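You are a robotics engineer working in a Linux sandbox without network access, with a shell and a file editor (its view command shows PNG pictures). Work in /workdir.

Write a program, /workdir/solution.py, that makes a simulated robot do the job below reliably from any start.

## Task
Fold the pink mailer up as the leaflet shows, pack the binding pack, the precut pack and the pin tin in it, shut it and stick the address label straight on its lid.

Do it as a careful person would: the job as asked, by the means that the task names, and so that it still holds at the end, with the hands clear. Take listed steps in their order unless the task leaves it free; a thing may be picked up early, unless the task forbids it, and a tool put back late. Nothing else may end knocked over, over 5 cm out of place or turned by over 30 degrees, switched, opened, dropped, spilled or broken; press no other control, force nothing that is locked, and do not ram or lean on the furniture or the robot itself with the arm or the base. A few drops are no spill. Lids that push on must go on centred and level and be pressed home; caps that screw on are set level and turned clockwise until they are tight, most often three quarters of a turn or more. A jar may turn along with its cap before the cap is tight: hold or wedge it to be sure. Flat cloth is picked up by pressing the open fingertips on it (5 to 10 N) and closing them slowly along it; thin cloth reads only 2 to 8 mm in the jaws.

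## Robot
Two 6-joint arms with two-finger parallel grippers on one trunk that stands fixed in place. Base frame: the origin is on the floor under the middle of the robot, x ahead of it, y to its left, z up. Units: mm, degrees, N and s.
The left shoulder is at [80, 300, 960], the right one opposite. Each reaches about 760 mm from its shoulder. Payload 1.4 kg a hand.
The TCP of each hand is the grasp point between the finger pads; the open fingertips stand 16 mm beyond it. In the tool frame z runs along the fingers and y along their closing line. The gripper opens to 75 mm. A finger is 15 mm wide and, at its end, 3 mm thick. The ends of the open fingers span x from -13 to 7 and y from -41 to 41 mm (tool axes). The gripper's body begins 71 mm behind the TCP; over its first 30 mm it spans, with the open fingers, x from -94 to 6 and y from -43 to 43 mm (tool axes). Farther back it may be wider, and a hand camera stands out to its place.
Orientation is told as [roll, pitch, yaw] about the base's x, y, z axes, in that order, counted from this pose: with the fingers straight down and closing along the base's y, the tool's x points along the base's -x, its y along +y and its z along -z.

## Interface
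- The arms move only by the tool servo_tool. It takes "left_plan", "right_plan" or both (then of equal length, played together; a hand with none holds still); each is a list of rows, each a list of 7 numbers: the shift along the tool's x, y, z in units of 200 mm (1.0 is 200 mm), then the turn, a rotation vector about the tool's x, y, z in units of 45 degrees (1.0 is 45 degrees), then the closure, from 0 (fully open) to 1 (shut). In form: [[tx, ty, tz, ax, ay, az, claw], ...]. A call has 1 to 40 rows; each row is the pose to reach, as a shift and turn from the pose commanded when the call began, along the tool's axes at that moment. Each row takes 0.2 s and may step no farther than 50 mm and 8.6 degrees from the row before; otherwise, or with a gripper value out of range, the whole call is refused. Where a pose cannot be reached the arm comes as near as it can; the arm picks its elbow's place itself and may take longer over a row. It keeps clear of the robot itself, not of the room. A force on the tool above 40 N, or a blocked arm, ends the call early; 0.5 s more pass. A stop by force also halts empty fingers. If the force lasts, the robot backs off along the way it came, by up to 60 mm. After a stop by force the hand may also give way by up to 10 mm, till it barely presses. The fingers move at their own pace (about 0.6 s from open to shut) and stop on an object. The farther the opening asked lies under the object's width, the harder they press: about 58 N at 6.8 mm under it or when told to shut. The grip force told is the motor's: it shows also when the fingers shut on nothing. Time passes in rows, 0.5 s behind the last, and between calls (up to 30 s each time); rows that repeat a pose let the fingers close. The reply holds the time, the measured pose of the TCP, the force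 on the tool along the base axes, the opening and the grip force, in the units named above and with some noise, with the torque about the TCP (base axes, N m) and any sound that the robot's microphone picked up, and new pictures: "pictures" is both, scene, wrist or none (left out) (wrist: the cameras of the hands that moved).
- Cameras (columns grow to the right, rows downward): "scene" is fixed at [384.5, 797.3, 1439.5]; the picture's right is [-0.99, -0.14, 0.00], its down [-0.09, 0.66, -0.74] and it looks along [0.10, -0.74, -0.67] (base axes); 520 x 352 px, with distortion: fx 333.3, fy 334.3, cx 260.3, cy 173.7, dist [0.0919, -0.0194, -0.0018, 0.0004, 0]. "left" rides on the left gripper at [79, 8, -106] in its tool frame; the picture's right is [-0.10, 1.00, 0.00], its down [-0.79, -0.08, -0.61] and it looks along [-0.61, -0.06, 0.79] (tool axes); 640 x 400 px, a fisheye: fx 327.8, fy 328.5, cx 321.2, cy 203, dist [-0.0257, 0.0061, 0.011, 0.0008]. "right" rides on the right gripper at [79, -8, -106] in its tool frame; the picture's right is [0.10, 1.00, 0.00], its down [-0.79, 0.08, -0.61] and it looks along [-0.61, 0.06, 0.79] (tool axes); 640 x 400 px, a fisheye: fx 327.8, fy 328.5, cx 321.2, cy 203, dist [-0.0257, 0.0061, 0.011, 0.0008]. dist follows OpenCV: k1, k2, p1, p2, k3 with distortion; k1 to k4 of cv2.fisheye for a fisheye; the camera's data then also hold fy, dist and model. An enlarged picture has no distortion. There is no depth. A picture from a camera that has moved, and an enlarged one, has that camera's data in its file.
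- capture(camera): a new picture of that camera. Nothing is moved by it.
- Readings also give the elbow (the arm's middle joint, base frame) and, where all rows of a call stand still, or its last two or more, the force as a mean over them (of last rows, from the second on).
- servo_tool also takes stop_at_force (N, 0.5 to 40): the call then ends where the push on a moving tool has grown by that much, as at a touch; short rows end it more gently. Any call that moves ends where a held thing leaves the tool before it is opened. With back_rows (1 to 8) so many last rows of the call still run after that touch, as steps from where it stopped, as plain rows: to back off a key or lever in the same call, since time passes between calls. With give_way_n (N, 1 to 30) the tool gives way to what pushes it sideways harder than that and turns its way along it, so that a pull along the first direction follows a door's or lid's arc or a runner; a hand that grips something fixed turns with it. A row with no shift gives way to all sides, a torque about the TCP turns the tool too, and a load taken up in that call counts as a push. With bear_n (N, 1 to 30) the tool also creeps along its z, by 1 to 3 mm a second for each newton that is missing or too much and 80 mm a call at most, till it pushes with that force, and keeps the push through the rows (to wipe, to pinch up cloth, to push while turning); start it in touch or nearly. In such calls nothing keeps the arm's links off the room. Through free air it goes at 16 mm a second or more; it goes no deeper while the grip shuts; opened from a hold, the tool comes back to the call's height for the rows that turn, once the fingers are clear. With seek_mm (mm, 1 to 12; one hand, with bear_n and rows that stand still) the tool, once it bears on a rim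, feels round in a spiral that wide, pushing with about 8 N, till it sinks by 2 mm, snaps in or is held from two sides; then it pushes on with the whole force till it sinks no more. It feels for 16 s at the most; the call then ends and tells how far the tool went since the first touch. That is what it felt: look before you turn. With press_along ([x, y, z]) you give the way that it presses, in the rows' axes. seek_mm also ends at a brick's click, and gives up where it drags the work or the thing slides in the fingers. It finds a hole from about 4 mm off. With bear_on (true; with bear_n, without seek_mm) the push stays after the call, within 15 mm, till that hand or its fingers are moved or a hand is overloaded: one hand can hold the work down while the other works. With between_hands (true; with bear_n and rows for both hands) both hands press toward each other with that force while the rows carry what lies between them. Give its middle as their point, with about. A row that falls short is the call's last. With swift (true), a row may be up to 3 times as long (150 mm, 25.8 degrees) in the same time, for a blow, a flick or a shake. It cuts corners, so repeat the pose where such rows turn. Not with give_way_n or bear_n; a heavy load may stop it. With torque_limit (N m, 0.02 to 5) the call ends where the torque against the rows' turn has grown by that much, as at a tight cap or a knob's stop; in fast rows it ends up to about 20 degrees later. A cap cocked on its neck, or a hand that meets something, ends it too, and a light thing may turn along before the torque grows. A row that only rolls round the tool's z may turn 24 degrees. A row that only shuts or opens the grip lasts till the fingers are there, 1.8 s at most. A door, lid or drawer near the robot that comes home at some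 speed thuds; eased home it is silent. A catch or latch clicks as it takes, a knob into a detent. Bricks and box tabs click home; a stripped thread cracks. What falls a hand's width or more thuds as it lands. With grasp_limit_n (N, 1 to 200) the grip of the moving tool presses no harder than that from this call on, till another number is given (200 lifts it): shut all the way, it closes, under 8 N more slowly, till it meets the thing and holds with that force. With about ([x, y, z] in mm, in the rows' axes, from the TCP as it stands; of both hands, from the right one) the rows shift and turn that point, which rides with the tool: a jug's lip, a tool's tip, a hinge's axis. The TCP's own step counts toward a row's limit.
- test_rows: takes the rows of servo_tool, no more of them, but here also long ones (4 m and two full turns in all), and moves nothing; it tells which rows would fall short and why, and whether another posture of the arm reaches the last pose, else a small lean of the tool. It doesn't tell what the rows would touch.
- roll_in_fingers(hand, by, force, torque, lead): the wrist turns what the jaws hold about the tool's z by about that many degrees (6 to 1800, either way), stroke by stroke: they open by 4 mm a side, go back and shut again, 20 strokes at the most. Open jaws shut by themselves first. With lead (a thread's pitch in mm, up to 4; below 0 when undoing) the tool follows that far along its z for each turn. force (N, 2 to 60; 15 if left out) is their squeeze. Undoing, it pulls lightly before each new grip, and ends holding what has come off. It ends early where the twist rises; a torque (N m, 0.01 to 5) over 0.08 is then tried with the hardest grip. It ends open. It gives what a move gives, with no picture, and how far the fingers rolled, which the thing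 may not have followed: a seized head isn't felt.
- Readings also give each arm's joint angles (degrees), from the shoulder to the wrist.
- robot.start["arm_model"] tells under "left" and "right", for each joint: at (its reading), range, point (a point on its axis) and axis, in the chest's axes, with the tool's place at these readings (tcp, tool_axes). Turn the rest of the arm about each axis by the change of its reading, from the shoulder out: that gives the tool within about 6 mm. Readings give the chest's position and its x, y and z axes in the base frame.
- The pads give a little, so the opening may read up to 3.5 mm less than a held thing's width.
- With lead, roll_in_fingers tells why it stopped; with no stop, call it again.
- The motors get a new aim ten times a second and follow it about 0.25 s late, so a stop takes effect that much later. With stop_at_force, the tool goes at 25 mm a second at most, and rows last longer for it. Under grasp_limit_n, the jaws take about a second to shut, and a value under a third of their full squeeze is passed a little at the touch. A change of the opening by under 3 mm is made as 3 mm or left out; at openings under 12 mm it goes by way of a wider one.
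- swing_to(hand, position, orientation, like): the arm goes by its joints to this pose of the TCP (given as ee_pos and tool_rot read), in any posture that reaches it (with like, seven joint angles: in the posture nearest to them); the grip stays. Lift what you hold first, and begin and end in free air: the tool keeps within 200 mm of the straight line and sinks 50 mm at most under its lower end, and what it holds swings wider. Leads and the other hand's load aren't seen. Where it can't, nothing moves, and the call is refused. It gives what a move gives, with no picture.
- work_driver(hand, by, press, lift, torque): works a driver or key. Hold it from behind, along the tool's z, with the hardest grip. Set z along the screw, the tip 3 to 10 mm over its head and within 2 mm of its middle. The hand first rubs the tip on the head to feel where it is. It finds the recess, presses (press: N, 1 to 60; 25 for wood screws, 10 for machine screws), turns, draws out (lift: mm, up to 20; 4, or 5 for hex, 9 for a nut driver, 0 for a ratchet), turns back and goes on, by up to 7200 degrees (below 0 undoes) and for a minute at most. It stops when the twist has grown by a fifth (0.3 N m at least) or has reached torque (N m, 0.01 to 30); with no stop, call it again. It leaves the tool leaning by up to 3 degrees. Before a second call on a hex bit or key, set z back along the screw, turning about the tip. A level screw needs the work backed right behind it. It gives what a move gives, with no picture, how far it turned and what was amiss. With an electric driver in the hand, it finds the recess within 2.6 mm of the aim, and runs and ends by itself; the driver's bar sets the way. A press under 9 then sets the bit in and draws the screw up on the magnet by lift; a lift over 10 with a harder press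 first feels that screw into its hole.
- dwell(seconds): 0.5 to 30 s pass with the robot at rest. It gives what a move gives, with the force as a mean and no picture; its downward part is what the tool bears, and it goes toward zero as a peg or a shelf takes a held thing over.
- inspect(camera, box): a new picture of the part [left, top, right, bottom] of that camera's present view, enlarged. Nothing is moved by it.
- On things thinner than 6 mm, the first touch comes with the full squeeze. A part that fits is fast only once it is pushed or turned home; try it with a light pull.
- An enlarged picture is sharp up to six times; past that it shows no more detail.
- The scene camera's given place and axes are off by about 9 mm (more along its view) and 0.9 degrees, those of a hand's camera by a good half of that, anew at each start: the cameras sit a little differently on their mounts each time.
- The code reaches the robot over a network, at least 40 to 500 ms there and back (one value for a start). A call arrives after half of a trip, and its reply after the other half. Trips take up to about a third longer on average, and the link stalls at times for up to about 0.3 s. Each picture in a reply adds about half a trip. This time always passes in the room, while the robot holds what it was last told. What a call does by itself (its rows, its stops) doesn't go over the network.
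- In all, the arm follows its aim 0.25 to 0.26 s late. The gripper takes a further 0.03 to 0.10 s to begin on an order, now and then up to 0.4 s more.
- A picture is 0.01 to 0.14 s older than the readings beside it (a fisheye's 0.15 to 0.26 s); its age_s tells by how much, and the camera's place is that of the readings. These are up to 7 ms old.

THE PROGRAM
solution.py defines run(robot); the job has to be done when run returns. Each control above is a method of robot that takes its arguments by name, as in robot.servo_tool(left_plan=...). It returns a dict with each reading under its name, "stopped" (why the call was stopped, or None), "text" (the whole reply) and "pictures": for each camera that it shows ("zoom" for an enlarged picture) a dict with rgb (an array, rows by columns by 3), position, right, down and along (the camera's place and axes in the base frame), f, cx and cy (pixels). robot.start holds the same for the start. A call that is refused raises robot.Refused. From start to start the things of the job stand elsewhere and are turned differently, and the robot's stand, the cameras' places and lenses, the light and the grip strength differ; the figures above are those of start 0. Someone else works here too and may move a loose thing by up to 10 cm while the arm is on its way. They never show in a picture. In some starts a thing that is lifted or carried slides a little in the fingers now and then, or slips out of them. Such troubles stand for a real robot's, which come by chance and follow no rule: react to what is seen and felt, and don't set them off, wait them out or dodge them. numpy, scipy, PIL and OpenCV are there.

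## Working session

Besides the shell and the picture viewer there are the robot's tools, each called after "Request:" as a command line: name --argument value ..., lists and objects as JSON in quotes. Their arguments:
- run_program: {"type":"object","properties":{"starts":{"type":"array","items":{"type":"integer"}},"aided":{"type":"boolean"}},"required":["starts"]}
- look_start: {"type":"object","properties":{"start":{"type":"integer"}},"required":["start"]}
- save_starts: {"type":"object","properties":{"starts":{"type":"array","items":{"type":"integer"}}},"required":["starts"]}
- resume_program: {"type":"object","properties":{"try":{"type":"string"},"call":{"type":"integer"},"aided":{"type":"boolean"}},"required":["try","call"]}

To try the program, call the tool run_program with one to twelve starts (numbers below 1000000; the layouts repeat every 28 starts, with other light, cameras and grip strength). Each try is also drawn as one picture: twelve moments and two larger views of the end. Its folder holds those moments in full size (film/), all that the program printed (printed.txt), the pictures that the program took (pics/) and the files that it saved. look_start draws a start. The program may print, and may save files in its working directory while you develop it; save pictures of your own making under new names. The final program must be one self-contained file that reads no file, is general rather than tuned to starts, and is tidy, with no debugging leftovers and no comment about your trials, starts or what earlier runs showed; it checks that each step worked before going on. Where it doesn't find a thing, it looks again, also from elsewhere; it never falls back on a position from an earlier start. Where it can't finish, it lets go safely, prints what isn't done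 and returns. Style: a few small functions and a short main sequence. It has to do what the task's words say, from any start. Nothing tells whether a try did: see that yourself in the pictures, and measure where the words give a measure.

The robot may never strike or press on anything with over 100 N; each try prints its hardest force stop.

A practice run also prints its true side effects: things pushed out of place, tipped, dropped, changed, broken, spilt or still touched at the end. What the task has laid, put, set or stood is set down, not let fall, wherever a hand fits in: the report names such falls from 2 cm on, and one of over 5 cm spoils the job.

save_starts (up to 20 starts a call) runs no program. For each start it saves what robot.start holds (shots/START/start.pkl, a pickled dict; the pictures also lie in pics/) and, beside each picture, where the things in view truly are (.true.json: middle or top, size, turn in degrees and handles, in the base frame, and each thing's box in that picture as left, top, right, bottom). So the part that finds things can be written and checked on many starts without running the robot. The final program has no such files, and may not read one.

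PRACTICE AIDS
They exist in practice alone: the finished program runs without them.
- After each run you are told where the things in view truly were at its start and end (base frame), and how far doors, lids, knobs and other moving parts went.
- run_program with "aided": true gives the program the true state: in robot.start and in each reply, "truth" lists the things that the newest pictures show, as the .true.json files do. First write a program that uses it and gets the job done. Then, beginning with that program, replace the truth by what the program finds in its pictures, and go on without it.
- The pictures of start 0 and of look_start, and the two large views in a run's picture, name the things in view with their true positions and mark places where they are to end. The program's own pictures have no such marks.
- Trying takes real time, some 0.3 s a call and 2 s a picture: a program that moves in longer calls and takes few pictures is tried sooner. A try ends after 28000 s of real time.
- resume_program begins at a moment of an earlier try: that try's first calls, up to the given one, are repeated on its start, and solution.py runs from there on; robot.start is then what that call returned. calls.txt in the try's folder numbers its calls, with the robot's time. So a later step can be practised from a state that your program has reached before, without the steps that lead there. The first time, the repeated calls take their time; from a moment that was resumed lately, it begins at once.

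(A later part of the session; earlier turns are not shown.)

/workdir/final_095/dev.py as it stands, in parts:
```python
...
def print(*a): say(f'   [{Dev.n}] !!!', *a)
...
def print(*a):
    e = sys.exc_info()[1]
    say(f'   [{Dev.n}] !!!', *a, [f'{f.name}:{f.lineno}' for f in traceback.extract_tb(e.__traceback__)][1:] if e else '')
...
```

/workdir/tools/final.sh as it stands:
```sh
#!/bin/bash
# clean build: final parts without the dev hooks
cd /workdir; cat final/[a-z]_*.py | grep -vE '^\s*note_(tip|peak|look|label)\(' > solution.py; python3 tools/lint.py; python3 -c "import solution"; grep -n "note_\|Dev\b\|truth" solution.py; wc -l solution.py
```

View /workdir/view/a.png

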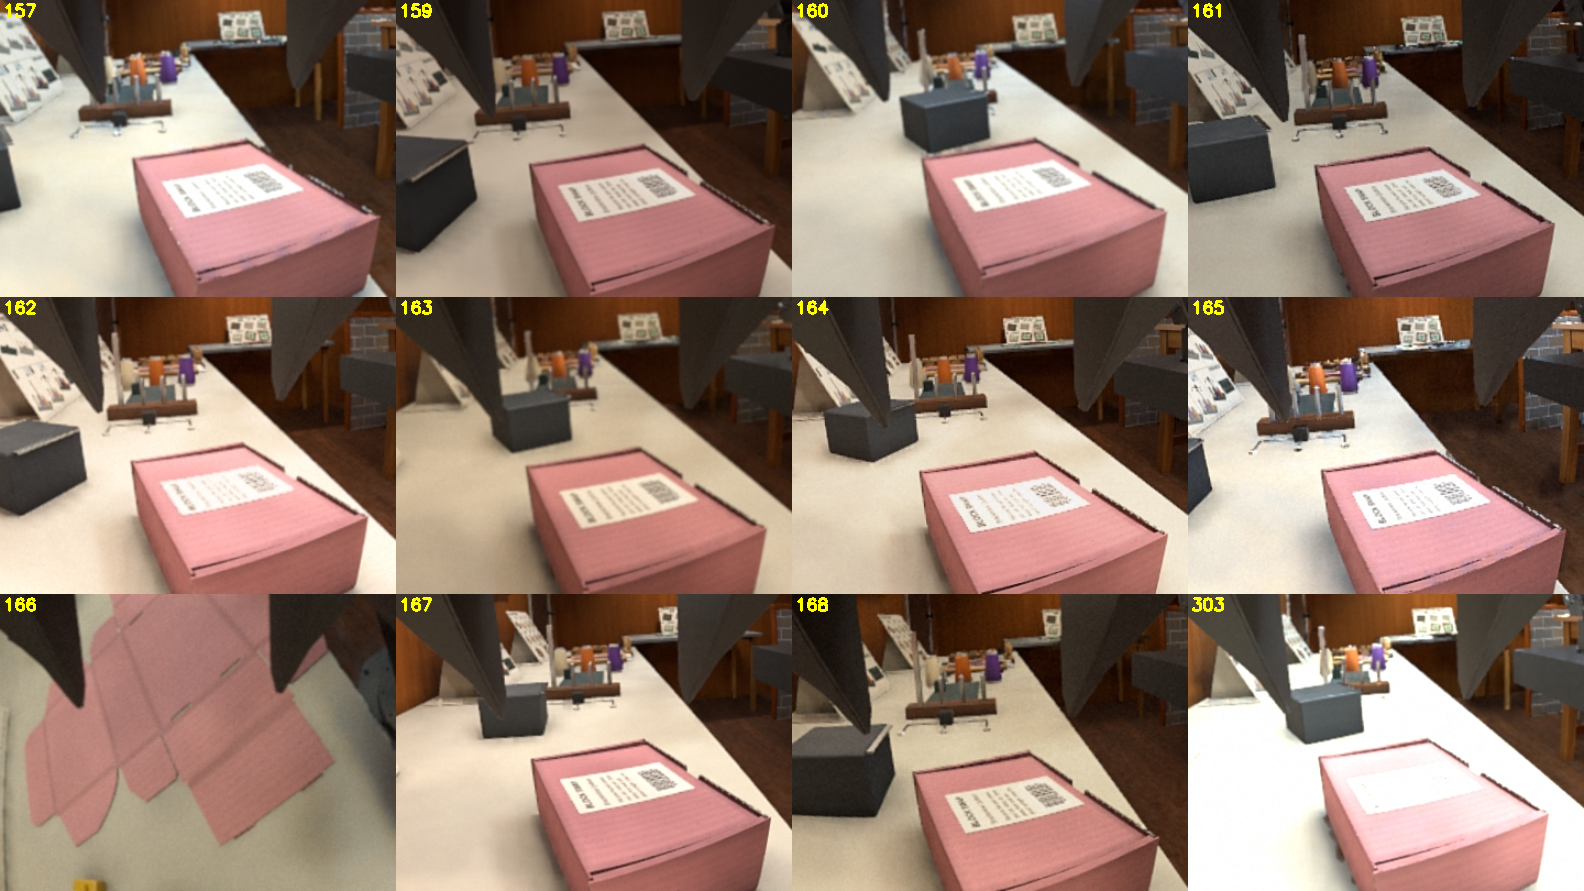

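View /workdir/view/b.png

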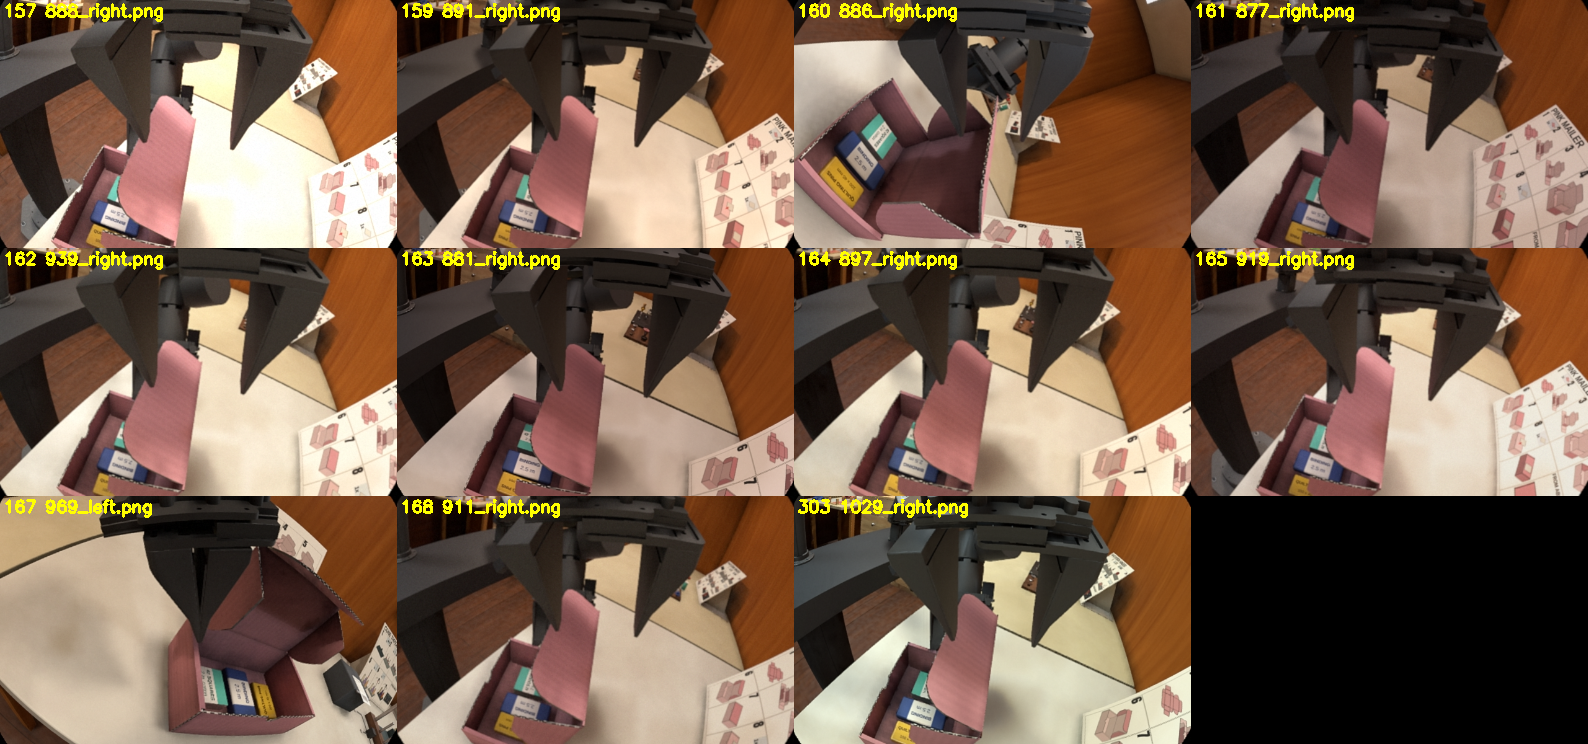

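View /workdir/runs/095_start166/film.png

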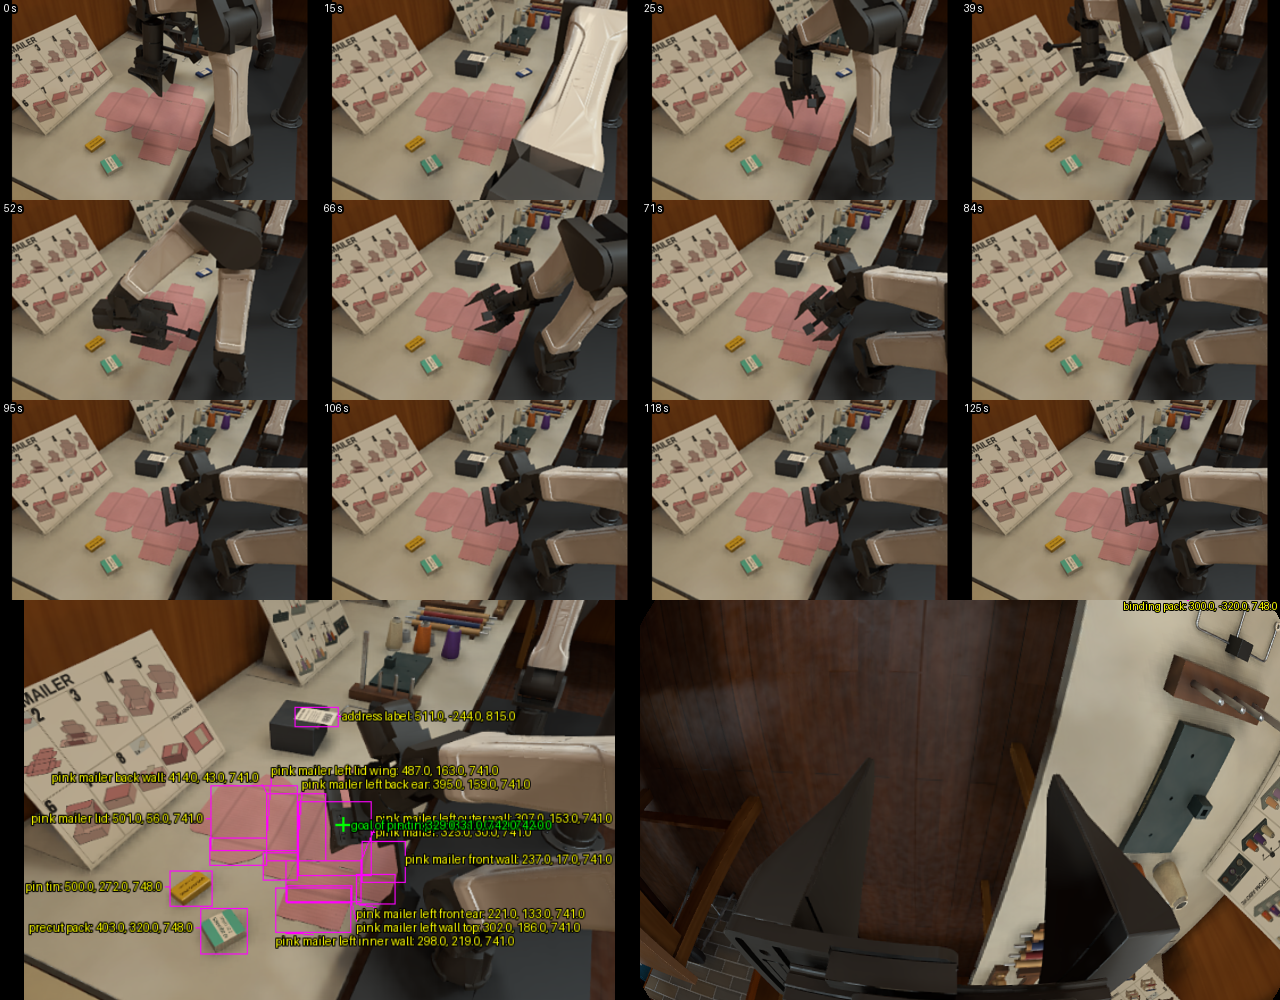

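Request:
save_starts --starts '[166]'

```text
shots/166: start.pkl, pics/000_scene.true.json, pics/000_right.true.json, pics/000_left.true.json
```

```bash
cd /workdir; cat final/b_arm.py; grep -n "^def ease" -A14 final/*.py; grep -n "stand_gap" final/*.py; cat > solution.py <<'E'
import numpy as np
def run(robot):
    print(robot.start['text'][:1800])
    for k in range(6):
        for s in (1,-1):
            row=[0]*7; row[k]=s*(0.15 if k<3 else 0.18)
            print(k,s,robot.test_rows(left_plan=[row])['text'][:260].replace('\n',' '))
E
```

```text
# ---------------------------------------------------------------- the arms' geometry

TIP = vec(1, 0, 18)
WRIST = vec(-44, 0, -166.3)
Q_LOW = vec(-148, -88, 2, -88, 2, -118)
Q_HIGH = vec(173, 118, 175, 88, 178, 118)
Q_MIDDLE = vec(35, 35, 90, 45, 90, 0)
STIFFNESS = vec(80, 80, 80, 15, 10, 10)
# Balls (centre, radius) that cover the hand, in the tool frame, and the arm's links, with all joints at zero.
HAND_BALLS = np.array([
    (0, 0, 8, 9), (-20, 0, -30, 18), (-10, 30, -70, 15), (-10, -30, -70, 15), (-85, 32, -68, 14), (-85, -32, -68, 14),
    (-48, 25, -70, 18), (-48, -25, -70, 18), (-44, 0, -110, 29), (82, 0, -120, 22), (35, 0, -112, 12), (*WRIST, 33)])
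LINK_BALLS = np.array([
    (-15, 0, 1543, 28), (-50, 0, 1543, 32), (-50, 0, 1518, 32), (20, 14, 1473, 36), (20, -14, 1473, 36),
    (32, 0, 1420, 30), (46, 0, 1362, 30), (63, 0, 1294, 32), (80, 0, 1224, 42), (80, 0, 1140, 36), (80, 0, 1060, 36)])
BALL_LINKS = [3, 3, 3, 3, 3, 2, 2, 2, 2, 1, 1]
RADII = np.r_[HAND_BALLS[:, 3], LINK_BALLS[:, 3]]


def axes(z, y):
    """The orientation with this z axis and its y axis nearest to y."""
    x = unit(np.cross(y, z))
    return np.column_stack([x, np.cross(unit(z), x), unit(z)])


def lean(towards, tilt, roll=0, rake=0):
    """Fingers that point down, tilted towards a heading, rolled about themselves and raked in their own plane."""
    return rot(UP, towards) @ rot(Y, -np.asarray(tilt)) @ rot(UP, roll) @ DOWN @ rot(Y, -np.asarray(rake))


def at(p, R, point=TIP):
    """The tool pose with orientation R that brings a point of the tool to p."""
    return pose(p - R @ point, R)


def finger(y):
    """The end of the finger whose pad lies at y in the tool frame."""
    return TIP + y * Y


class Arm:
    """Kinematics of one arm; side is 1 for the left and -1 for the right."""

    def __init__(self, side):
        self.side, self.trunk = side, EYE
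        self.mount = vec(0, 300 * side, 0)
        self.points = self.mount + [(60, 0, 919), (80, 0, 960), (80, 0, 1224), (20, 0, 1469), (20, 0, 1543), (20, 0, 1543)]
        self.axes = np.array([-side * UP, Y, Y, Y, -side * X, Y])
        self.tool = pose((64, 133.7 * side, 1543), rot(X, 90 * side))

    def links(self, q):
        turns = [about(p, a, q[..., k]) for k, (p, a) in enumerate(zip(self.points, self.axes))]
        return self.trunk @ np.stack(list(itertools.accumulate(turns, np.matmul)), -3)

    def forward(self, q):
        return self.links(q)[..., 5, :, :] @ self.tool

    def solve(self, T):
        """The joint angles for a tool pose, and their margin to the limits (below 0: out of reach)."""
        T = inv(self.trunk) @ T
        w = apply(T, WRIST) - self.mount - (60, 0, 960)
        turn = heading(w)
        R = rot(UP, -turn) @ T[..., :3, :3]
        pitch = heading(R[..., [2, 0], 2])
        out = np.hypot(w[..., 0], w[..., 1]) - 20 - 74 * sin(pitch)
        up = w[..., 2] - 74 * cos(pitch)
        span, upper, fore, crook = np.hypot(out, up), 264.0, 252.24, 13.76
        bend = np.degrees(np.arccos(np.clip((span ** 2 - upper ** 2 - fore ** 2) / (2 * upper * fore), -1, 1)))
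        shoulder = np.degrees(np.arctan2(out, up) - np.arctan2(fore * sin(bend), upper + fore * cos(bend)))
        swivel = np.degrees(np.arccos(np.clip(-self.side * R[..., 1, 2], -1, 1)))
        roll = self.side * heading((rot(Y, -pitch) @ R)[..., 0, :2])
        q = np.stack([-self.side * turn, shoulder, bend + crook, wrapped(pitch - shoulder - bend - crook), swivel, roll], -1)
        return q, np.minimum(self.margin(q), (upper + fore - 6 - span) / 2)

    def margin(self, q):
        return np.minimum(q - Q_LOW, Q_HIGH - q).min(-1)

    def balls(self, q):
        links = self.links(q)
        centres = np.c_[LINK_BALLS[:, :3] + self.mount, np.ones(len(LINK_BALLS))]
        arm = (links[..., BALL_LINKS, :3, :] @ centres[:, :, None])[..., 0]
        return np.concatenate([apply(links[..., 5, :, :] @ self.tool, HAND_BALLS[:, :3]), arm], -2)

    def jacobian(self, q, point):
        """How a point of the tool moves with each joint, in mm per radian."""
        links = self.links(q)
        axis = (links[:, :3, :3] @ self.axes[:, :, None])[..., 0]
        origin = (links[:, :3, :3] @ self.points[:, :, None])[..., 0] + links[:, :3, 3]
        return np.cross(axis, apply(links[5] @ self.tool, point) - origin)

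    def loaded(self, T, force, point=TIP):
        """The pose to aim at so that the soft arm, with its tool at T, pushes with this force."""
        q = self.solve(T)[0]
        return self.forward(q + np.degrees(self.jacobian(q, point) @ force / 1000 / STIFFNESS))

    def compliance(self, T, point):
        J = self.jacobian(self.solve(T)[0], point)
        return J.T @ (J / STIFFNESS[:, None]) / 1000


def stand_gap(shapes):
    """How far the arm stays from the robot's stand: a slab, with a post under each end."""
    x, y, z = np.moveaxis(shapes, -1, 0)
    return (np.hypot(np.maximum(x - 160, 0), np.maximum(z - 875, np.maximum(815 - z, 0) * (abs(y) < 320))) - RADII).min((-1, -2))


def arm_gap(a, b):
    return (norm(a[..., :, None, :] - b[..., None, :, :]) - RADII[:, None] - RADII).min((-1, -2, -3))

final/j_plan.py:8:def ease(hand, T, gap, things):
final/j_plan.py-9-    """How well a hand can take up these poses: 1 is with room to spare, below 0 is not at all."""
final/j_plan.py-10-    q, margin = hand.solve(T)
final/j_plan.py-11-    _, room, stand = hand.room(q, gap, things)
final/j_plan.py-12-    return np.min([margin / 10, room / 15, stand / 20], 0)
final/j_plan.py-13-
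final/j_plan.py-14-
final/j_plan.py-15-class Stage:
final/j_plan.py-16-    """A piece of work: the mailer's usual place for it, its shapes, and the poses that both hands take up together."""
final/j_plan.py-17-
final/j_plan.py-18-    def __init__(self, usual, shapes, pairs, rule=None):
final/j_plan.py-19-        self.usual, self.rule = vec(*usual), rule or supported
final/j_plan.py-20-        self.outline = np.vstack([placed(folded(angles), RIM_PANEL[::4], RIM[::4]) for angles in shapes])
final/j_plan.py-21-        self.pairs = pairs
final/j_plan.py-22-
final/b_arm.py:102:def stand_gap(shapes):
final/d_rig.py:47:        return (centres[..., 2] - TABLE - radii).min(-1), (away - radii).min(-1), stand_gap(shapes)
final/g_calibrate.py:63:    good &= (stand_gap(shapes) > 40) & ((R @ hand.camera[:3, 2])[:, 2] < -0.6) & (abs(balls[:, :12, 1]).max(1) < 400)
```

Request:
resume_program --try "095_start166" --call 39

```text
start 166: the program ran to its end; ended at 80 s after 12 calls; force stops 0; side effects: none; picture: runs/097_start166/film.png
truly, at the start (base frame, mm): pink mailer middle [325.0, 30.0, 741.0], turned -82.0 degrees; binding pack middle [300.0, -320.0, 748.0], turned -119.0 degrees; pink mailer inside top [329.0, 31.0, 742.0], turned -82.0 degrees; precut pack middle [403.0, 320.0, 748.0], turned -30.0 degrees; pin tin middle [500.0, 272.0, 748.0], turned 75.0 degrees; address label middle [511.0, -244.0, 815.0], turned -81.0 degrees; pink mailer right inner wall middle [353.0, -158.0, 741.0], turned to 0.0 degrees (shut 90.0, open 0.0); pink mailer left outer wall middle [307.0, 153.0, 741.0], turned to -0.0 degrees (shut 90.0, open 0.0); pink mailer right wall top middle [348.0, -126.0, 741.0], turned to 0.0 degrees (shut 90.0, open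 0.0); pink mailer left wall top middle [302.0, 186.0, 741.0], turned to 0.0 degrees (shut 90.0, open 0.0); pink mailer right outer wall middle [343.0, -93.0, 741.0], turned to -0.0 degrees (shut 90.0, open 0.0); pink mailer left front ear middle [221.0, 133.0, 741.0], turned to -0.0 degrees (shut 90.0, open 0.0); pink mailer left back ear middle [395.0, 159.0, 741.0], turned to 0.0 degrees (shut 90.0, open 0.0); pink mailer left inner wall middle [298.0, 219.0, 741.0], turned to 0.0 degrees (shut 90.0, open 0.0); pink mailer right back ear middle [429.0, -73.0, 741.0], turned to 0.0 degrees (shut 90.0, open 0.0); pink mailer right front ear middle [255.0, -98.0, 741.0], turned to -0.0 degrees (shut 90.0, open 0.0)
truly, at the end (base frame, mm): pink mailer middle [325.0, 30.0, 741.0], turned -82.0 degrees; binding pack middle [300.0, -320.0, 748.0], turned -119.0 degrees; pink mailer inside top [329.0, 31.0, 742.0], turned -82.0 degrees; precut pack middle [403.0, 320.0, 748.0], turned -30.0 degrees; pin tin middle [500.0, 272.0, 748.0], turned 75.0 degrees; address label middle [511.0, -244.0, 815.0], turned -81.0 degrees; pink mailer left front ear middle [221.0, 133.0, 741.0], turned to -0.0 degrees (shut 90.0, open 0.0); pink mailer left wall top middle [302.0, 186.0, 741.0], turned to 0.0 degrees (shut 90.0, open 0.0); pink mailer left inner wall middle [298.0, 219.0, 741.0], turned to 0.0 degrees (shut 90.0, open 0.0); pink mailer left outer wall middle [307.0, 153.0, 741.0], turned to -0.0 degrees (shut 90.0, open 0.0); pink mailer left back ear middle [395.0, 159.0, 741.0], turned to 0.0 degrees (shut 90.0, open 0.0); pink mailer front wall middle [237.0, 17.0, 741.0], turned to 0.0 degrees (shut 90.0, open 0.0); pink mailer back wall middle [414.0, 43.0, 741.0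], turned to -0.0 degrees (shut 90.0, open 0.0); pink mailer left lid wing middle [487.0, 163.0, 741.0], turned to 0.0 degrees (shut 90.0, open 0.0); pink mailer right front ear middle [255.0, -98.0, 741.0], turned to -0.0 degrees (shut 90.0, open 0.0); pink mailer lid middle [501.0, 56.0, 741.0], turned to 0.0 degrees (shut 90.0, open 0.0)
truly, parts that move: pink mailer right inner wall turns from 90 (shut) to 0 (open) degrees: 0 at the start, 0 to 0 on the way, 0 at the end; pink mailer left outer wall turns from 90 (shut) to 0 (open) degrees: -0 at the start, -0 to -0 on the way, -0 at the end; pink mailer right wall top turns from 90 (shut) to 0 (open) degrees: 0 at the start, 0 to 0 on the way, 0 at the end; pink mailer left wall top turns from 90 (shut) to 0 (open) degrees: 0 at the start, 0 to 0 on the way, 0 at the end; pink mailer right outer wall turns from 90 (shut) to 0 (open) degrees: -0 at the start, -0 to -0 on the way, -0 at the end; pink mailer left front ear turns from 90 (shut) to 0 (open) degrees: -0 at the start, -0 to -0 on the way, -0 at the end; pink mailer left back ear turns from 90 (shut) to 0 (open) degrees: 0 at the start, 0 to 0 on the way, 0 at the end; pink mailer left inner wall turns from 90 (shut) to 0 (open) degrees: 0 at the start, 0 to 0 on the way, 0 at the end
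time_s: 78.5
left_ee_pos: [235.3, 185.6, 887.3]
left_tool_rot: [9.7, -39.0, -50.8]
left_wrist_force: [0.7, 0.0, 0.8]
left_moment: [0.05, 0.02, 0.0]
left_finger_gap: 75.0
left_grip_force: 0.0
left_joint angles: [35.5, -42.5, 0.0, 159.0, 23.5, 89.9, -11.8]
left_elbow: [-69.0, 392.0, 1155.1]
left hand out of reach, approached as far as the arm can: row 20 (row 20: the arm would meet the robot's body; short by 5.0 mm and 3.0 degrees)
right_ee_pos: [70.2, -541.4, 973.2]
right_tool_rot: [0.0, -0.2, -88.2]
right_wrist_force: [-0.1, 0.9, 0.3]
right_moment: [-0.05, 0.0, -0.02]
right_finger_gap: 75.0
right_grip_force: 0.0
right_joint angles: [-87.6, 2.8, 0.0, 103.2, 73.8, 90.0, 0.5]
right_elbow: [61.0, -333.0, 1224.0]
left joints allow a turn about the tool's z of: [110.0, 0.0]
chest position: [0.0, -0.1, 960.0]
chest axes: [[1.0, 0.0, 0.0], [0.0, 1.0, 0.0], [0.0, 0.0, 1.0]]
0 1 left hand would fall short: row 1 (row 1: the arm would meet the robot's body; short by 30.0 mm and 0.0 degrees; another posture of the arm reaches the last pose)
0 -1 every row is in reach
1 1 every row is in reach
1 -1 left hand would fall short: row 1 (row 1: the arm would meet the robot's body; short by 30.0 mm and 0.0 degrees; no clear posture reaches the last pose from here; it does with the tool turned by [-7.0, 9.0, -10.0] degrees about the base axes)
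2 1 every row is in reach
2 -1 left hand would fall short: row 1 (row 1: the arm would meet the robot's body; short by 31.0 mm and 0.0 degrees; no clear posture reaches the last pose from here; it does with the tool turned by [-7.0, 9.0, -10.0] degrees about the base axes)
3 1 every row is in reach
3 -1 left hand would fall short: row 1 (row 1: the arm would meet the robot's body; short by 0.0 mm and 8.0 degrees; no clear posture reaches the last pose from here; it does with the tool turned by [-7.0, 9.0, -10.0] degrees about the base axes)
4 1 left hand would fall short: row 1 (row 1: the arm would meet the robot's body; short by 0.0 mm and 8.0 degrees; another posture of the arm reaches the last pose)
4 -1 every row is in reach
5 1 every row is in reach
5 -1 left hand would fall short: row 1 (row 1: the arm would meet the robot's body; short by 0.0 mm and 8.0 degrees; no clear posture reaches the last pose from here; it does with the tool turned by [-9.0, 7.0, -10.0] degrees about the base axes)
```

```bash
cd /workdir && cp clean095.py solution.py && tools/final.sh; cmp solution.py clean095.py && echo same; wc solution.py; ls runs | tail -20
```

```text
longest line 132
2385 solution.py
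same
  2385  13347 105153 solution.py
094_start303
094_start317
094_start340
094_start344
094_start369
094_start374
094_start377
095_start157
095_start159
095_start160
095_start161
095_start162
095_start163
095_start164
095_start165
095_start166
095_start167
095_start168
095_start303
097_start166
```

```bash
cd /workdir && cat final/d_rig.py final/z_main.py
```

```text
# ---------------------------------------------------------------- moving the hands

class Hand(Arm):
    """One arm with its gripper. Poses are true ones; its flaws tell how they differ from the motors' readings."""

    def __init__(self, rig, name, side):
        super().__init__(side)
        self.rig, self.name = rig, name
        self.motors, self.flaws = Arm(side), np.zeros(18)
        self.aim, self.gap = self.reading(), self.opening()
        self.camera = inv(self.aim) @ camera_pose(rig.reply['pictures'][name])
        self.home = at((70, 540 * side, 955), lean(88 * side, 0))
        self.hold, self.grip, self.load = None, EYE, None

    @property
    def other(self):
        return self.rig.hand(-self.side)

    def reading(self):
        turn = Rotation.from_euler('xyz', self.rig.reply[self.name + '_tool_rot'], degrees=True)
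        return pose(self.rig.reply[self.name + '_ee_pos'], turn.as_matrix() @ DOWN)

    def opening(self):
        return self.rig.reply[self.name + '_finger_gap']

    def joints(self, motor_pose=None):
        q = self.motors.solve(self.reading() if motor_pose is None else motor_pose)[0]
        return q + slack(q, self.flaws)

    def motor_joints(self, q):
        return q - slack(q - slack(q, self.flaws), self.flaws)

    def margin(self, q):
        return self.motors.margin(self.motor_joints(q))

    def shapes(self, q):
        """The arm's balls as they truly lie, and as the robot, which keeps clear of itself, believes them to."""
        return np.stack([self.balls(q), self.motors.balls(self.motor_joints(q))], -3)

    def room(self, q, gap, things, load=0):
        """How far the arm and its load stay from the table and from a tree of points, and how far from the stand."""
        fingers = [(0, y, z) for y in (gap / 2 + 2, -gap / 2 - 2) for z in (10, -20)] + [(-45, 0, -35), (0, 0, 10)]
        shapes, radii = self.shapes(q), np.r_[RADII[1:], 7, 12, 7, 12, 20, load or -99]
        centres = np.concatenate([shapes[..., 0, 1:, :], apply(self.forward(q), fingers)], -2)
        away = np.minimum(things.query(centres, distance_upper_bound=150)[0], 150)
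        return (centres[..., 2] - TABLE - radii).min(-1), (away - radii).min(-1), stand_gap(shapes)

    def pose(self):
        return self.forward(self.joints())

    def target(self):
        return self.forward(self.joints(self.aim))

    def motor_pose(self, T):
        q, margin = self.solve(T)
        if margin < -4:
            raise Failed(f'the {self.name} hand cannot reach its work')
        return self.motors.forward(self.motor_joints(q))

    def move(self, *stops, **options):
        return self.rig.move({self: stops}, **options)

    def set_gap(self, gap, hold=2, **options):
        return self.move((self.target(), gap), hold=hold, **options)

    def pinch(self, force):
        """Shuts the fingers where they are; returns the thickness of what they hold."""
        self.set_gap(0, hold=6, grasp_limit_n=force)
        return self.opening()

    def settle(self):
        """Tells the robot the aimed pose outright, so that small steps do not add up to an error."""
        turn = Rotation.from_matrix(self.aim[:3, :3] @ DOWN).as_euler('xyz', degrees=True)
        with contextlib.suppress(Failed):
            self.rig.call('swing_to', hand=self.name, position=self.aim[:3, 3].tolist(), orientation=turn.tolist())

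    def steer(self, stops, frame=EYE, push=None, limit=4, within=99, point=TIP, **options):
        """Follows stops (pose, gap, directions); the push along the directions grows until the tool keeps up."""
        push = np.zeros(len(stops[0][2])) if push is None else push
        for T, gap, ways in stops:
            for _ in range(4):
                F = frame() if callable(frame) else frame
                D = np.asarray(ways) @ F[:3, :3].T
                self.move((self.loaded(F @ T, push @ D, point), gap), **options)
                lag = D @ (apply(F @ T, point) - apply(self.pose(), point))
                push = push + 0.7 * np.linalg.solve(D @ self.compliance(F @ T, point) @ D.T, lag)
                push *= min(1, limit / (norm(push) + 1e-9))
                if norm(lag) < within:
                    break
        return push

    def reach(self, T, within=2, **options):
        self.steer([(T, self.gap, XYZ)], limit=3, within=within, hold=1, **options)

    def travel(self, T, gap=None, load=0):
        """Goes through free air to T, round whatever is in the way; load is the radius of what the hand carries."""
        gap = self.gap if gap is None else gap
        postures = find_route(self, self.joints(self.aim), self.solve(T)[0], max(gap, self.gap), load)
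        self.move(*[(P, gap) for P in self.forward(postures[1:-1])], (T, gap), step=45, careful=load > 0)
        self.settle()

    def rests(self):
        return norm(change(self.target(), self.home)) < 30

    def rest(self):
        if not self.rests():
            self.travel(self.home)


def slack(q, flaws):
    return flaws[:6] + flaws[12:] * np.radians(q - Q_MIDDLE)


class Rig:
    """The robot, and what it knows of its workplace."""

    def __init__(self, robot):
        self.robot, self.reply, self.heard = robot, robot.start, ''
        self.hands = self.left, self.right = Hand(self, 'left', 1), Hand(self, 'right', -1)
        self.scene = View(robot.start['pictures']['scene'])
        self.scene_flaws, self.trunk_flaws = np.zeros(6), np.zeros(3)
        self.tints, self.sightings = {}, []
        self.box = self.bench = None
        self.packs, self.places = new_packs(), {}

    def hand(self, side):
        return self.left if side > 0 else self.right

    def loose_packs(self):
        return [pack for pack in self.packs if pack.T is not None]

    def things(self, *but):
        """A tree of points on all that stands in the hands' way."""
        known = [self.box, self.bench, *self.loose_packs()]
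        points = np.vstack([(0, 0, 0)] + [thing.points() for thing in known if thing and thing not in but])
        return cKDTree(points[abs(points[:, 2] - TABLE) > 5])

    def call(self, tool, **arguments):
        try:
            reply = getattr(self.robot, tool)(**arguments)
        except self.robot.Refused as refusal:
            raise Failed(f'{tool} was refused: {refusal}') from None
        if 'left_ee_pos' in reply:
            self.reply = reply
        self.heard += reply.get('heard') or ''
        return reply

    def rest(self):
        for hand in self.hands:
            hand.rest()

    def wait(self, seconds):
        self.call('dwell', seconds=seconds)

    def move(self, paths, step=25, hold=0, careful=False, **options):
        """Moves hands together along their stops, each a pose or (pose, gap); careful: a lost hold is a failure."""
        ends = {}
        for hand, stops in paths.items():
            stops = [s if isinstance(s, tuple) else (s, hand.gap) for s in stops]
            ends[hand] = [(hand.motor_pose(T), gap) for T, gap in stops]
        rows = in_rows(ends, step, hold)
        for _ in range(40):
            count = self.play({hand: r[:40] for hand, r in rows.items()}, options)
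            lost = self.reply['stopped']
            if lost:
                kept = {hand: [(hand.aim, hand.gap)] * len(next(iter(rows.values()))) for hand in self.hands}
                for hand in self.hands:
                    hand.aim = hand.reading()
                if careful or 'held thing' not in lost:
                    raise Failed(lost)
                rows = in_rows({hand: r[count - 1:] for hand, r in (kept | rows).items()}, 45, 0)
            else:
                rows = {hand: r[count:] for hand, r in rows.items()}
            if not all(rows.values()):
                return

    def play(self, rows, options):
        """Plays up to 40 rows; returns how many were begun."""
        plans = {}
        for hand, stops in rows.items():
            steps = change(hand.aim, np.array([T for T, _ in stops])) / (200, 200, 200, 45, 45, 45)
            plans[hand.name + '_plan'] = np.c_[steps, [np.clip(1 - gap / 75, 0, 1) for _, gap in stops]].tolist()
        reply = self.call('servo_tool', **plans, **options)
        for hand, stops in rows.items():
            hand.aim, hand.gap = stops[-1]
        for hand in rows:
            if any(key.startswith(hand.name + ' hand out of reach') for key in reply):
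                hand.aim = hand.reading()
                raise Failed(f'the {hand.name} hand fell short of its way')
        words = (reply['stopped'] or '').split()
        return int(words[words.index('row') + 1].rstrip(':')) if 'row' in words else len(stops)


def in_rows(ends, step, hold):
    """Cuts the hands' stops into rows that are short enough for the robot."""
    starts = {hand: [(hand.aim, hand.gap)] + stops[:-1] for hand, stops in ends.items()}
    legs = {hand: change(*(np.array([T for T, _ in stops]) for stops in (starts[hand], ends[hand]))) for hand in ends}
    turn = 8.4 if step > 40 else 7
    counts = np.max([np.maximum(norm(d[:, :3]) / step, norm(d[:, 3:]) / turn) for d in legs.values()], 0).astype(int) + 1
    rows = {hand: [(T @ nudge(d * i / n), gap + (last - gap) * i / n)
                   for (T, gap), (_, last), d, n in zip(starts[hand], ends[hand], legs[hand], counts) for i in range(1, n + 1)]
            for hand in ends}
    return {hand: r + r[-1:] * hold for hand, r in rows.items()}


def find_route(hand, first, last, gap, load):
    """Postures that lead from one to another, clear of the table, what is on it, the stand and the other arm."""
    things, other = hand.rig.things(), hand.other.shapes(hand.other.joints())

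    def judge(vias):
        ends = [first, *np.clip(vias, Q_LOW + 8, Q_HIGH - 8).reshape(-1, 6), last]
        q = np.vstack([first] + [np.linspace(a, b, int(abs(b - a).max() / 3.5) + 2)[1:] for a, b in zip(ends, ends[1:])])
        room, tool = np.min([*hand.room(q, gap, things, load), arm_gap(hand.shapes(q), other)], 0), hand.forward(q)
        wanted = np.minimum(*(room[k] + 0.2 * norm(tool[:, :3, 3] - tool[k, :3, 3]) for k in (0, -1)))
        return (room - np.minimum(wanted, 25)).min(), q

    drawn, chance = vec(0, -22, 8, 10, 0, 0), np.random.default_rng(0)
    plain = [np.empty((0, 6)), [first + drawn, last + drawn], [first + drawn], [last + drawn]]
    wider = ([q + k * drawn + chance.normal(0, 5 * k, 6) * (1, 0.6, 1.5, 2, 2, 2) for q in (first, last)]
             for k in np.linspace(0.5, 3, 150))
    best = (-np.inf, None)
    for vias in itertools.chain(plain, wider):
        best = max(best, judge(np.array(vias)), key=lambda route: route[0])
        if best[0] > -4:
            break
    return best[1]



# ---------------------------------------------------------------- the job

def let_go(rig):
    """Sets down what the hands carry, opens them, draws them back from whatever they touch and takes them to their rests."""
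    for hand in rig.hands:
        with contextlib.suppress(Failed):
            if hand.load and hand.opening() > 0.2:
                hand.load()
        T, hand.hold, hand.load = hand.pose(), None, None
        with contextlib.suppress(Failed):
            hand.move(T, (T, min(hand.opening() + 15, 75)), hold=2)
            hand.move(*[P for P in (backed(T, 30), lifted(backed(T, 60), 20)) if ease(hand, P, 0, NOTHING) > 0.3] or [T])
        hand.settle()
    for hand in rig.hands:
        with contextlib.suppress(Failed):
            hand.rest()


def look_anew(rig):
    """Finds out how the mailer lies after a mishap."""
    try:
        look(rig)
    except Failed:
        rig.box.M = find_mailer(rig, rig.box.angles, 0.55)
        look(rig)


def attempt(rig, step, *arguments, tries=6):
    """Does a step, and does it anew if it fails."""
    for count in range(tries):
        try:
            if count and rig.bench:
                look_anew(rig)
            return step(rig, *arguments)
        except (Failed, ValueError) as trouble:
            print(trouble)
            let_go(rig)
    raise Failed(f'{step.__name__} failed {tries} times')


def job(rig):
    return [('find the mailer', calibrate),
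            ('find the packs', plan),
            *[(f'move the {pack.name} aside', move_aside, pack) for pack in rig.packs],
            ('raise the front wall', fold_front),
            ('raise the back wall', fold_back),
            ('build the left wall', build_side, 1),
            ('build the right wall', build_side, -1),
            *[(f'pack the {pack.name}', stow, pack) for pack in rig.packs],
            ('fold the tuck', fold_tuck),
            ('fold the right wing', fold_right_wing),
            ('make room for the left wing', hold_lid, -8, 'shutting'),
            ('fold the left wing', fold_left_wing),
            ('shut the lid', shut),
            ('stick the label on', stick_label),
            ('press the label down', smooth_label),
            ('check lid and label', check_label)]


def run(robot):
    rig = Rig(robot)
    steps = job(rig)
    with contextlib.suppress(Failed):
        while steps:
            attempt(rig, *steps[0][1:])
            del steps[0]
    let_go(rig)
    print('Not done: ' + ', '.join(step[0] for step in steps) if steps else 'The mailer is packed, shut and labelled.')
```

```bash
cd /workdir && cat final/b_arm.py && cat runs/095_start166/printed.txt && tail -30 runs/095_start166/calls.txt | cut -c1-260; ls -la --time-style=full-iso runs/095_start1*/printed.txt runs/095_start1*/calls.txt; nproc
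```

```text
# ---------------------------------------------------------------- the arms' geometry

TIP = vec(1, 0, 18)
WRIST = vec(-44, 0, -166.3)
Q_LOW = vec(-148, -88, 2, -88, 2, -118)
Q_HIGH = vec(173, 118, 175, 88, 178, 118)
Q_MIDDLE = vec(35, 35, 90, 45, 90, 0)
STIFFNESS = vec(80, 80, 80, 15, 10, 10)
# Balls (centre, radius) that cover the hand, in the tool frame, and the arm's links, with all joints at zero.
HAND_BALLS = np.array([
    (0, 0, 8, 9), (-20, 0, -30, 18), (-10, 30, -70, 15), (-10, -30, -70, 15), (-85, 32, -68, 14), (-85, -32, -68, 14),
    (-48, 25, -70, 18), (-48, -25, -70, 18), (-44, 0, -110, 29), (82, 0, -120, 22), (35, 0, -112, 12), (*WRIST, 33)])
LINK_BALLS = np.array([
    (-15, 0, 1543, 28), (-50, 0, 1543, 32), (-50, 0, 1518, 32), (20, 14, 1473, 36), (20, -14, 1473, 36),
    (32, 0, 1420, 30), (46, 0, 1362, 30), (63, 0, 1294, 32), (80, 0, 1224, 42), (80, 0, 1140, 36), (80, 0, 1060, 36)])
BALL_LINKS = [3, 3, 3, 3, 3, 2, 2, 2, 2, 1, 1]
RADII = np.r_[HAND_BALLS[:, 3], LINK_BALLS[:, 3]]


def axes(z, y):
    """The orientation with this z axis and its y axis nearest to y."""
    x = unit(np.cross(y, z))
    return np.column_stack([x, np.cross(unit(z), x), unit(z)])


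def lean(towards, tilt, roll=0, rake=0):
    """Fingers that point down, tilted towards a heading, rolled about themselves and raked in their own plane."""
    return rot(UP, towards) @ rot(Y, -np.asarray(tilt)) @ rot(UP, roll) @ DOWN @ rot(Y, -np.asarray(rake))


def at(p, R, point=TIP):
    """The tool pose with orientation R that brings a point of the tool to p."""
    return pose(p - R @ point, R)


def finger(y):
    """The end of the finger whose pad lies at y in the tool frame."""
    return TIP + y * Y


class Arm:
    """Kinematics of one arm; side is 1 for the left and -1 for the right."""

    def __init__(self, side):
        self.side, self.trunk = side, EYE
        self.mount = vec(0, 300 * side, 0)
        self.points = self.mount + [(60, 0, 919), (80, 0, 960), (80, 0, 1224), (20, 0, 1469), (20, 0, 1543), (20, 0, 1543)]
        self.axes = np.array([-side * UP, Y, Y, Y, -side * X, Y])
        self.tool = pose((64, 133.7 * side, 1543), rot(X, 90 * side))

    def links(self, q):
        turns = [about(p, a, q[..., k]) for k, (p, a) in enumerate(zip(self.points, self.axes))]
        return self.trunk @ np.stack(list(itertools.accumulate(turns, np.matmul)), -3)

    def forward(self, q):
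        return self.links(q)[..., 5, :, :] @ self.tool

    def solve(self, T):
        """The joint angles for a tool pose, and their margin to the limits (below 0: out of reach)."""
        T = inv(self.trunk) @ T
        w = apply(T, WRIST) - self.mount - (60, 0, 960)
        turn = heading(w)
        R = rot(UP, -turn) @ T[..., :3, :3]
        pitch = heading(R[..., [2, 0], 2])
        out = np.hypot(w[..., 0], w[..., 1]) - 20 - 74 * sin(pitch)
        up = w[..., 2] - 74 * cos(pitch)
        span, upper, fore, crook = np.hypot(out, up), 264.0, 252.24, 13.76
        bend = np.degrees(np.arccos(np.clip((span ** 2 - upper ** 2 - fore ** 2) / (2 * upper * fore), -1, 1)))
        shoulder = np.degrees(np.arctan2(out, up) - np.arctan2(fore * sin(bend), upper + fore * cos(bend)))
        swivel = np.degrees(np.arccos(np.clip(-self.side * R[..., 1, 2], -1, 1)))
        roll = self.side * heading((rot(Y, -pitch) @ R)[..., 0, :2])
        q = np.stack([-self.side * turn, shoulder, bend + crook, wrapped(pitch - shoulder - bend - crook), swivel, roll], -1)
        return q, np.minimum(self.margin(q), (upper + fore - 6 - span) / 2)

    def margin(self, q):
        return np.minimum(q - Q_LOW, Q_HIGH - q).min(-1)

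    def balls(self, q):
        links = self.links(q)
        centres = np.c_[LINK_BALLS[:, :3] + self.mount, np.ones(len(LINK_BALLS))]
        arm = (links[..., BALL_LINKS, :3, :] @ centres[:, :, None])[..., 0]
        return np.concatenate([apply(links[..., 5, :, :] @ self.tool, HAND_BALLS[:, :3]), arm], -2)

    def jacobian(self, q, point):
        """How a point of the tool moves with each joint, in mm per radian."""
        links = self.links(q)
        axis = (links[:, :3, :3] @ self.axes[:, :, None])[..., 0]
        origin = (links[:, :3, :3] @ self.points[:, :, None])[..., 0] + links[:, :3, 3]
        return np.cross(axis, apply(links[5] @ self.tool, point) - origin)

    def loaded(self, T, force, point=TIP):
        """The pose to aim at so that the soft arm, with its tool at T, pushes with this force."""
        q = self.solve(T)[0]
        return self.forward(q + np.degrees(self.jacobian(q, point) @ force / 1000 / STIFFNESS))

    def compliance(self, T, point):
        J = self.jacobian(self.solve(T)[0], point)
        return J.T @ (J / STIFFNESS[:, None]) / 1000


def stand_gap(shapes):
    """How far the arm stays from the robot's stand: a slab, with a post under each end."""
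    x, y, z = np.moveaxis(shapes, -1, 0)
    return (np.hypot(np.maximum(x - 160, 0), np.maximum(z - 875, np.maximum(815 - z, 0) * (abs(y) < 320))) - RADII).min((-1, -2))


def arm_gap(a, b):
    return (norm(a[..., :, None, :] - b[..., None, :, :]) - RADII[:, None] - RADII).min((-1, -2, -3))

the left hand fell short of its way
the left hand fell short of its way
the left hand fell short of its way
the left hand fell short of its way
the left hand fell short of its way
the left hand fell short of its way
Not done: find the mailer, find the packs, move the binding pack aside, move the precut pack aside, move the pin tin aside, raise the front wall, raise the back wall, build the left wall, build the right wall, pack the binding pack, pack the precut pack, pack the pin tin, fold the tuck, fold the right wing, make room for the left wing, fold the left wing, shut the lid, stick the label on, press the label down, check lid and label
57 96.9 s servo_tool
58 97.7 s swing_to
59 98.5 s servo_tool
60 99.3 s servo_tool
61 100.7 s servo_tool
62 101.5 s servo_tool
63 103.0 s servo_tool
64 103.8 s servo_tool
65 104.6 s swing_to
66 105.4 s servo_tool
67 106.2 s servo_tool
68 107.5 s servo_tool
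69 108.3 s servo_tool
70 109.8 s servo_tool
71 110.6 s servo_tool
72 111.4 s swing_to
73 112.2 s servo_tool
74 113.0 s servo_tool
75 114.4 s servo_tool
76 115.2 s servo_tool
77 116.7 s servo_tool
78 117.5 s servo_tool
79 118.2 s swing_to
80 119.1 s servo_tool
81 120.5 s servo_tool
82 121.3 s servo_tool
83 122.7 s servo_tool
84 123.5 s servo_tool
85 124.3 s swing_to
86 125.2 s servo_tool
-rw-r--r-- 1 agent agent 21894 1970-01-01 00:00:00.000000000 +0000 runs/095_start157/calls.txt
-rw-r--r-- 1 agent agent    41 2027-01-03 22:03:09.659681924 +0000 runs/095_start157/printed.txt
-rw-r--r-- 1 agent agent 21839 1970-01-01 00:00:00.000000000 +0000 runs/095_start159/calls.txt
-rw-r--r-- 1 agent agent    41 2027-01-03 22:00:48.827675984 +0000 runs/095_start159/printed.txt
-rw-r--r-- 1 agent agent 21820 1970-01-01 00:00:00.000000000 +0000 runs/095_start160/calls.txt
-rw-r--r-- 1 agent agent    41 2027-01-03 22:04:01.567684114 +0000 runs/095_start160/printed.txt
-rw-r--r-- 1 agent agent 21394 1970-01-01 00:00:00.000000000 +0000 runs/095_start161/calls.txt
-rw-r--r-- 1 agent agent    41 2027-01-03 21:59:35.827851706 +0000 runs/095_start161/printed.txt
-rw-r--r-- 1 agent agent 22857 1970-01-01 00:00:00.000000000 +0000 runs/095_start162/calls.txt
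-rw-r--r-- 1 agent agent   188 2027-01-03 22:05:16.699687283 +0000 runs/095_start162/printed.txt
-rw-r--r-- 1 agent agent 21445 1970-01-01 00:00:00.000000000 +0000 runs/095_start163/calls.txt
-rw-r--r-- 1 agent agent    85 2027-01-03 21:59:50.275713320 +0000 runs/095_start163/printed.txt
-rw-r--r-- 1 agent agent 21796 1970-01-01 00:00:00.000000000 +0000 runs/095_start164/calls.txt
-rw-r--r-- 1 agent agent    41 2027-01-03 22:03:38.035683121 +0000 runs/095_start164/printed.txt
-rw-r--r-- 1 agent agent 22539 1970-01-01 00:00:00.000000000 +0000 runs/095_start165/calls.txt
-rw-r--r-- 1 agent agent    41 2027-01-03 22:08:25.263695236 +0000 runs/095_start165/printed.txt
-rw-r--r-- 1 agent agent  1757 1970-01-01 00:00:00.000000000 +0000 runs/095_start166/calls.txt
-rw-r--r-- 1 agent agent   650 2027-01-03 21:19:57.943572610 +0000 runs/095_start166/printed.txt
-rw-r--r-- 1 agent agent 24078 1970-01-01 00:00:00.000000000 +0000 runs/095_start167/calls.txt
-rw-r--r-- 1 agent agent   113 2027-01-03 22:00:54.991676244 +0000 runs/095_start167/printed.txt
-rw-r--r-- 1 agent agent 22230 1970-01-01 00:00:00.000000000 +0000 runs/095_start168/calls.txt
-rw-r--r-- 1 agent agent    84 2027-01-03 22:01:02.675676568 +0000 runs/095_start168/printed.txt
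2
```

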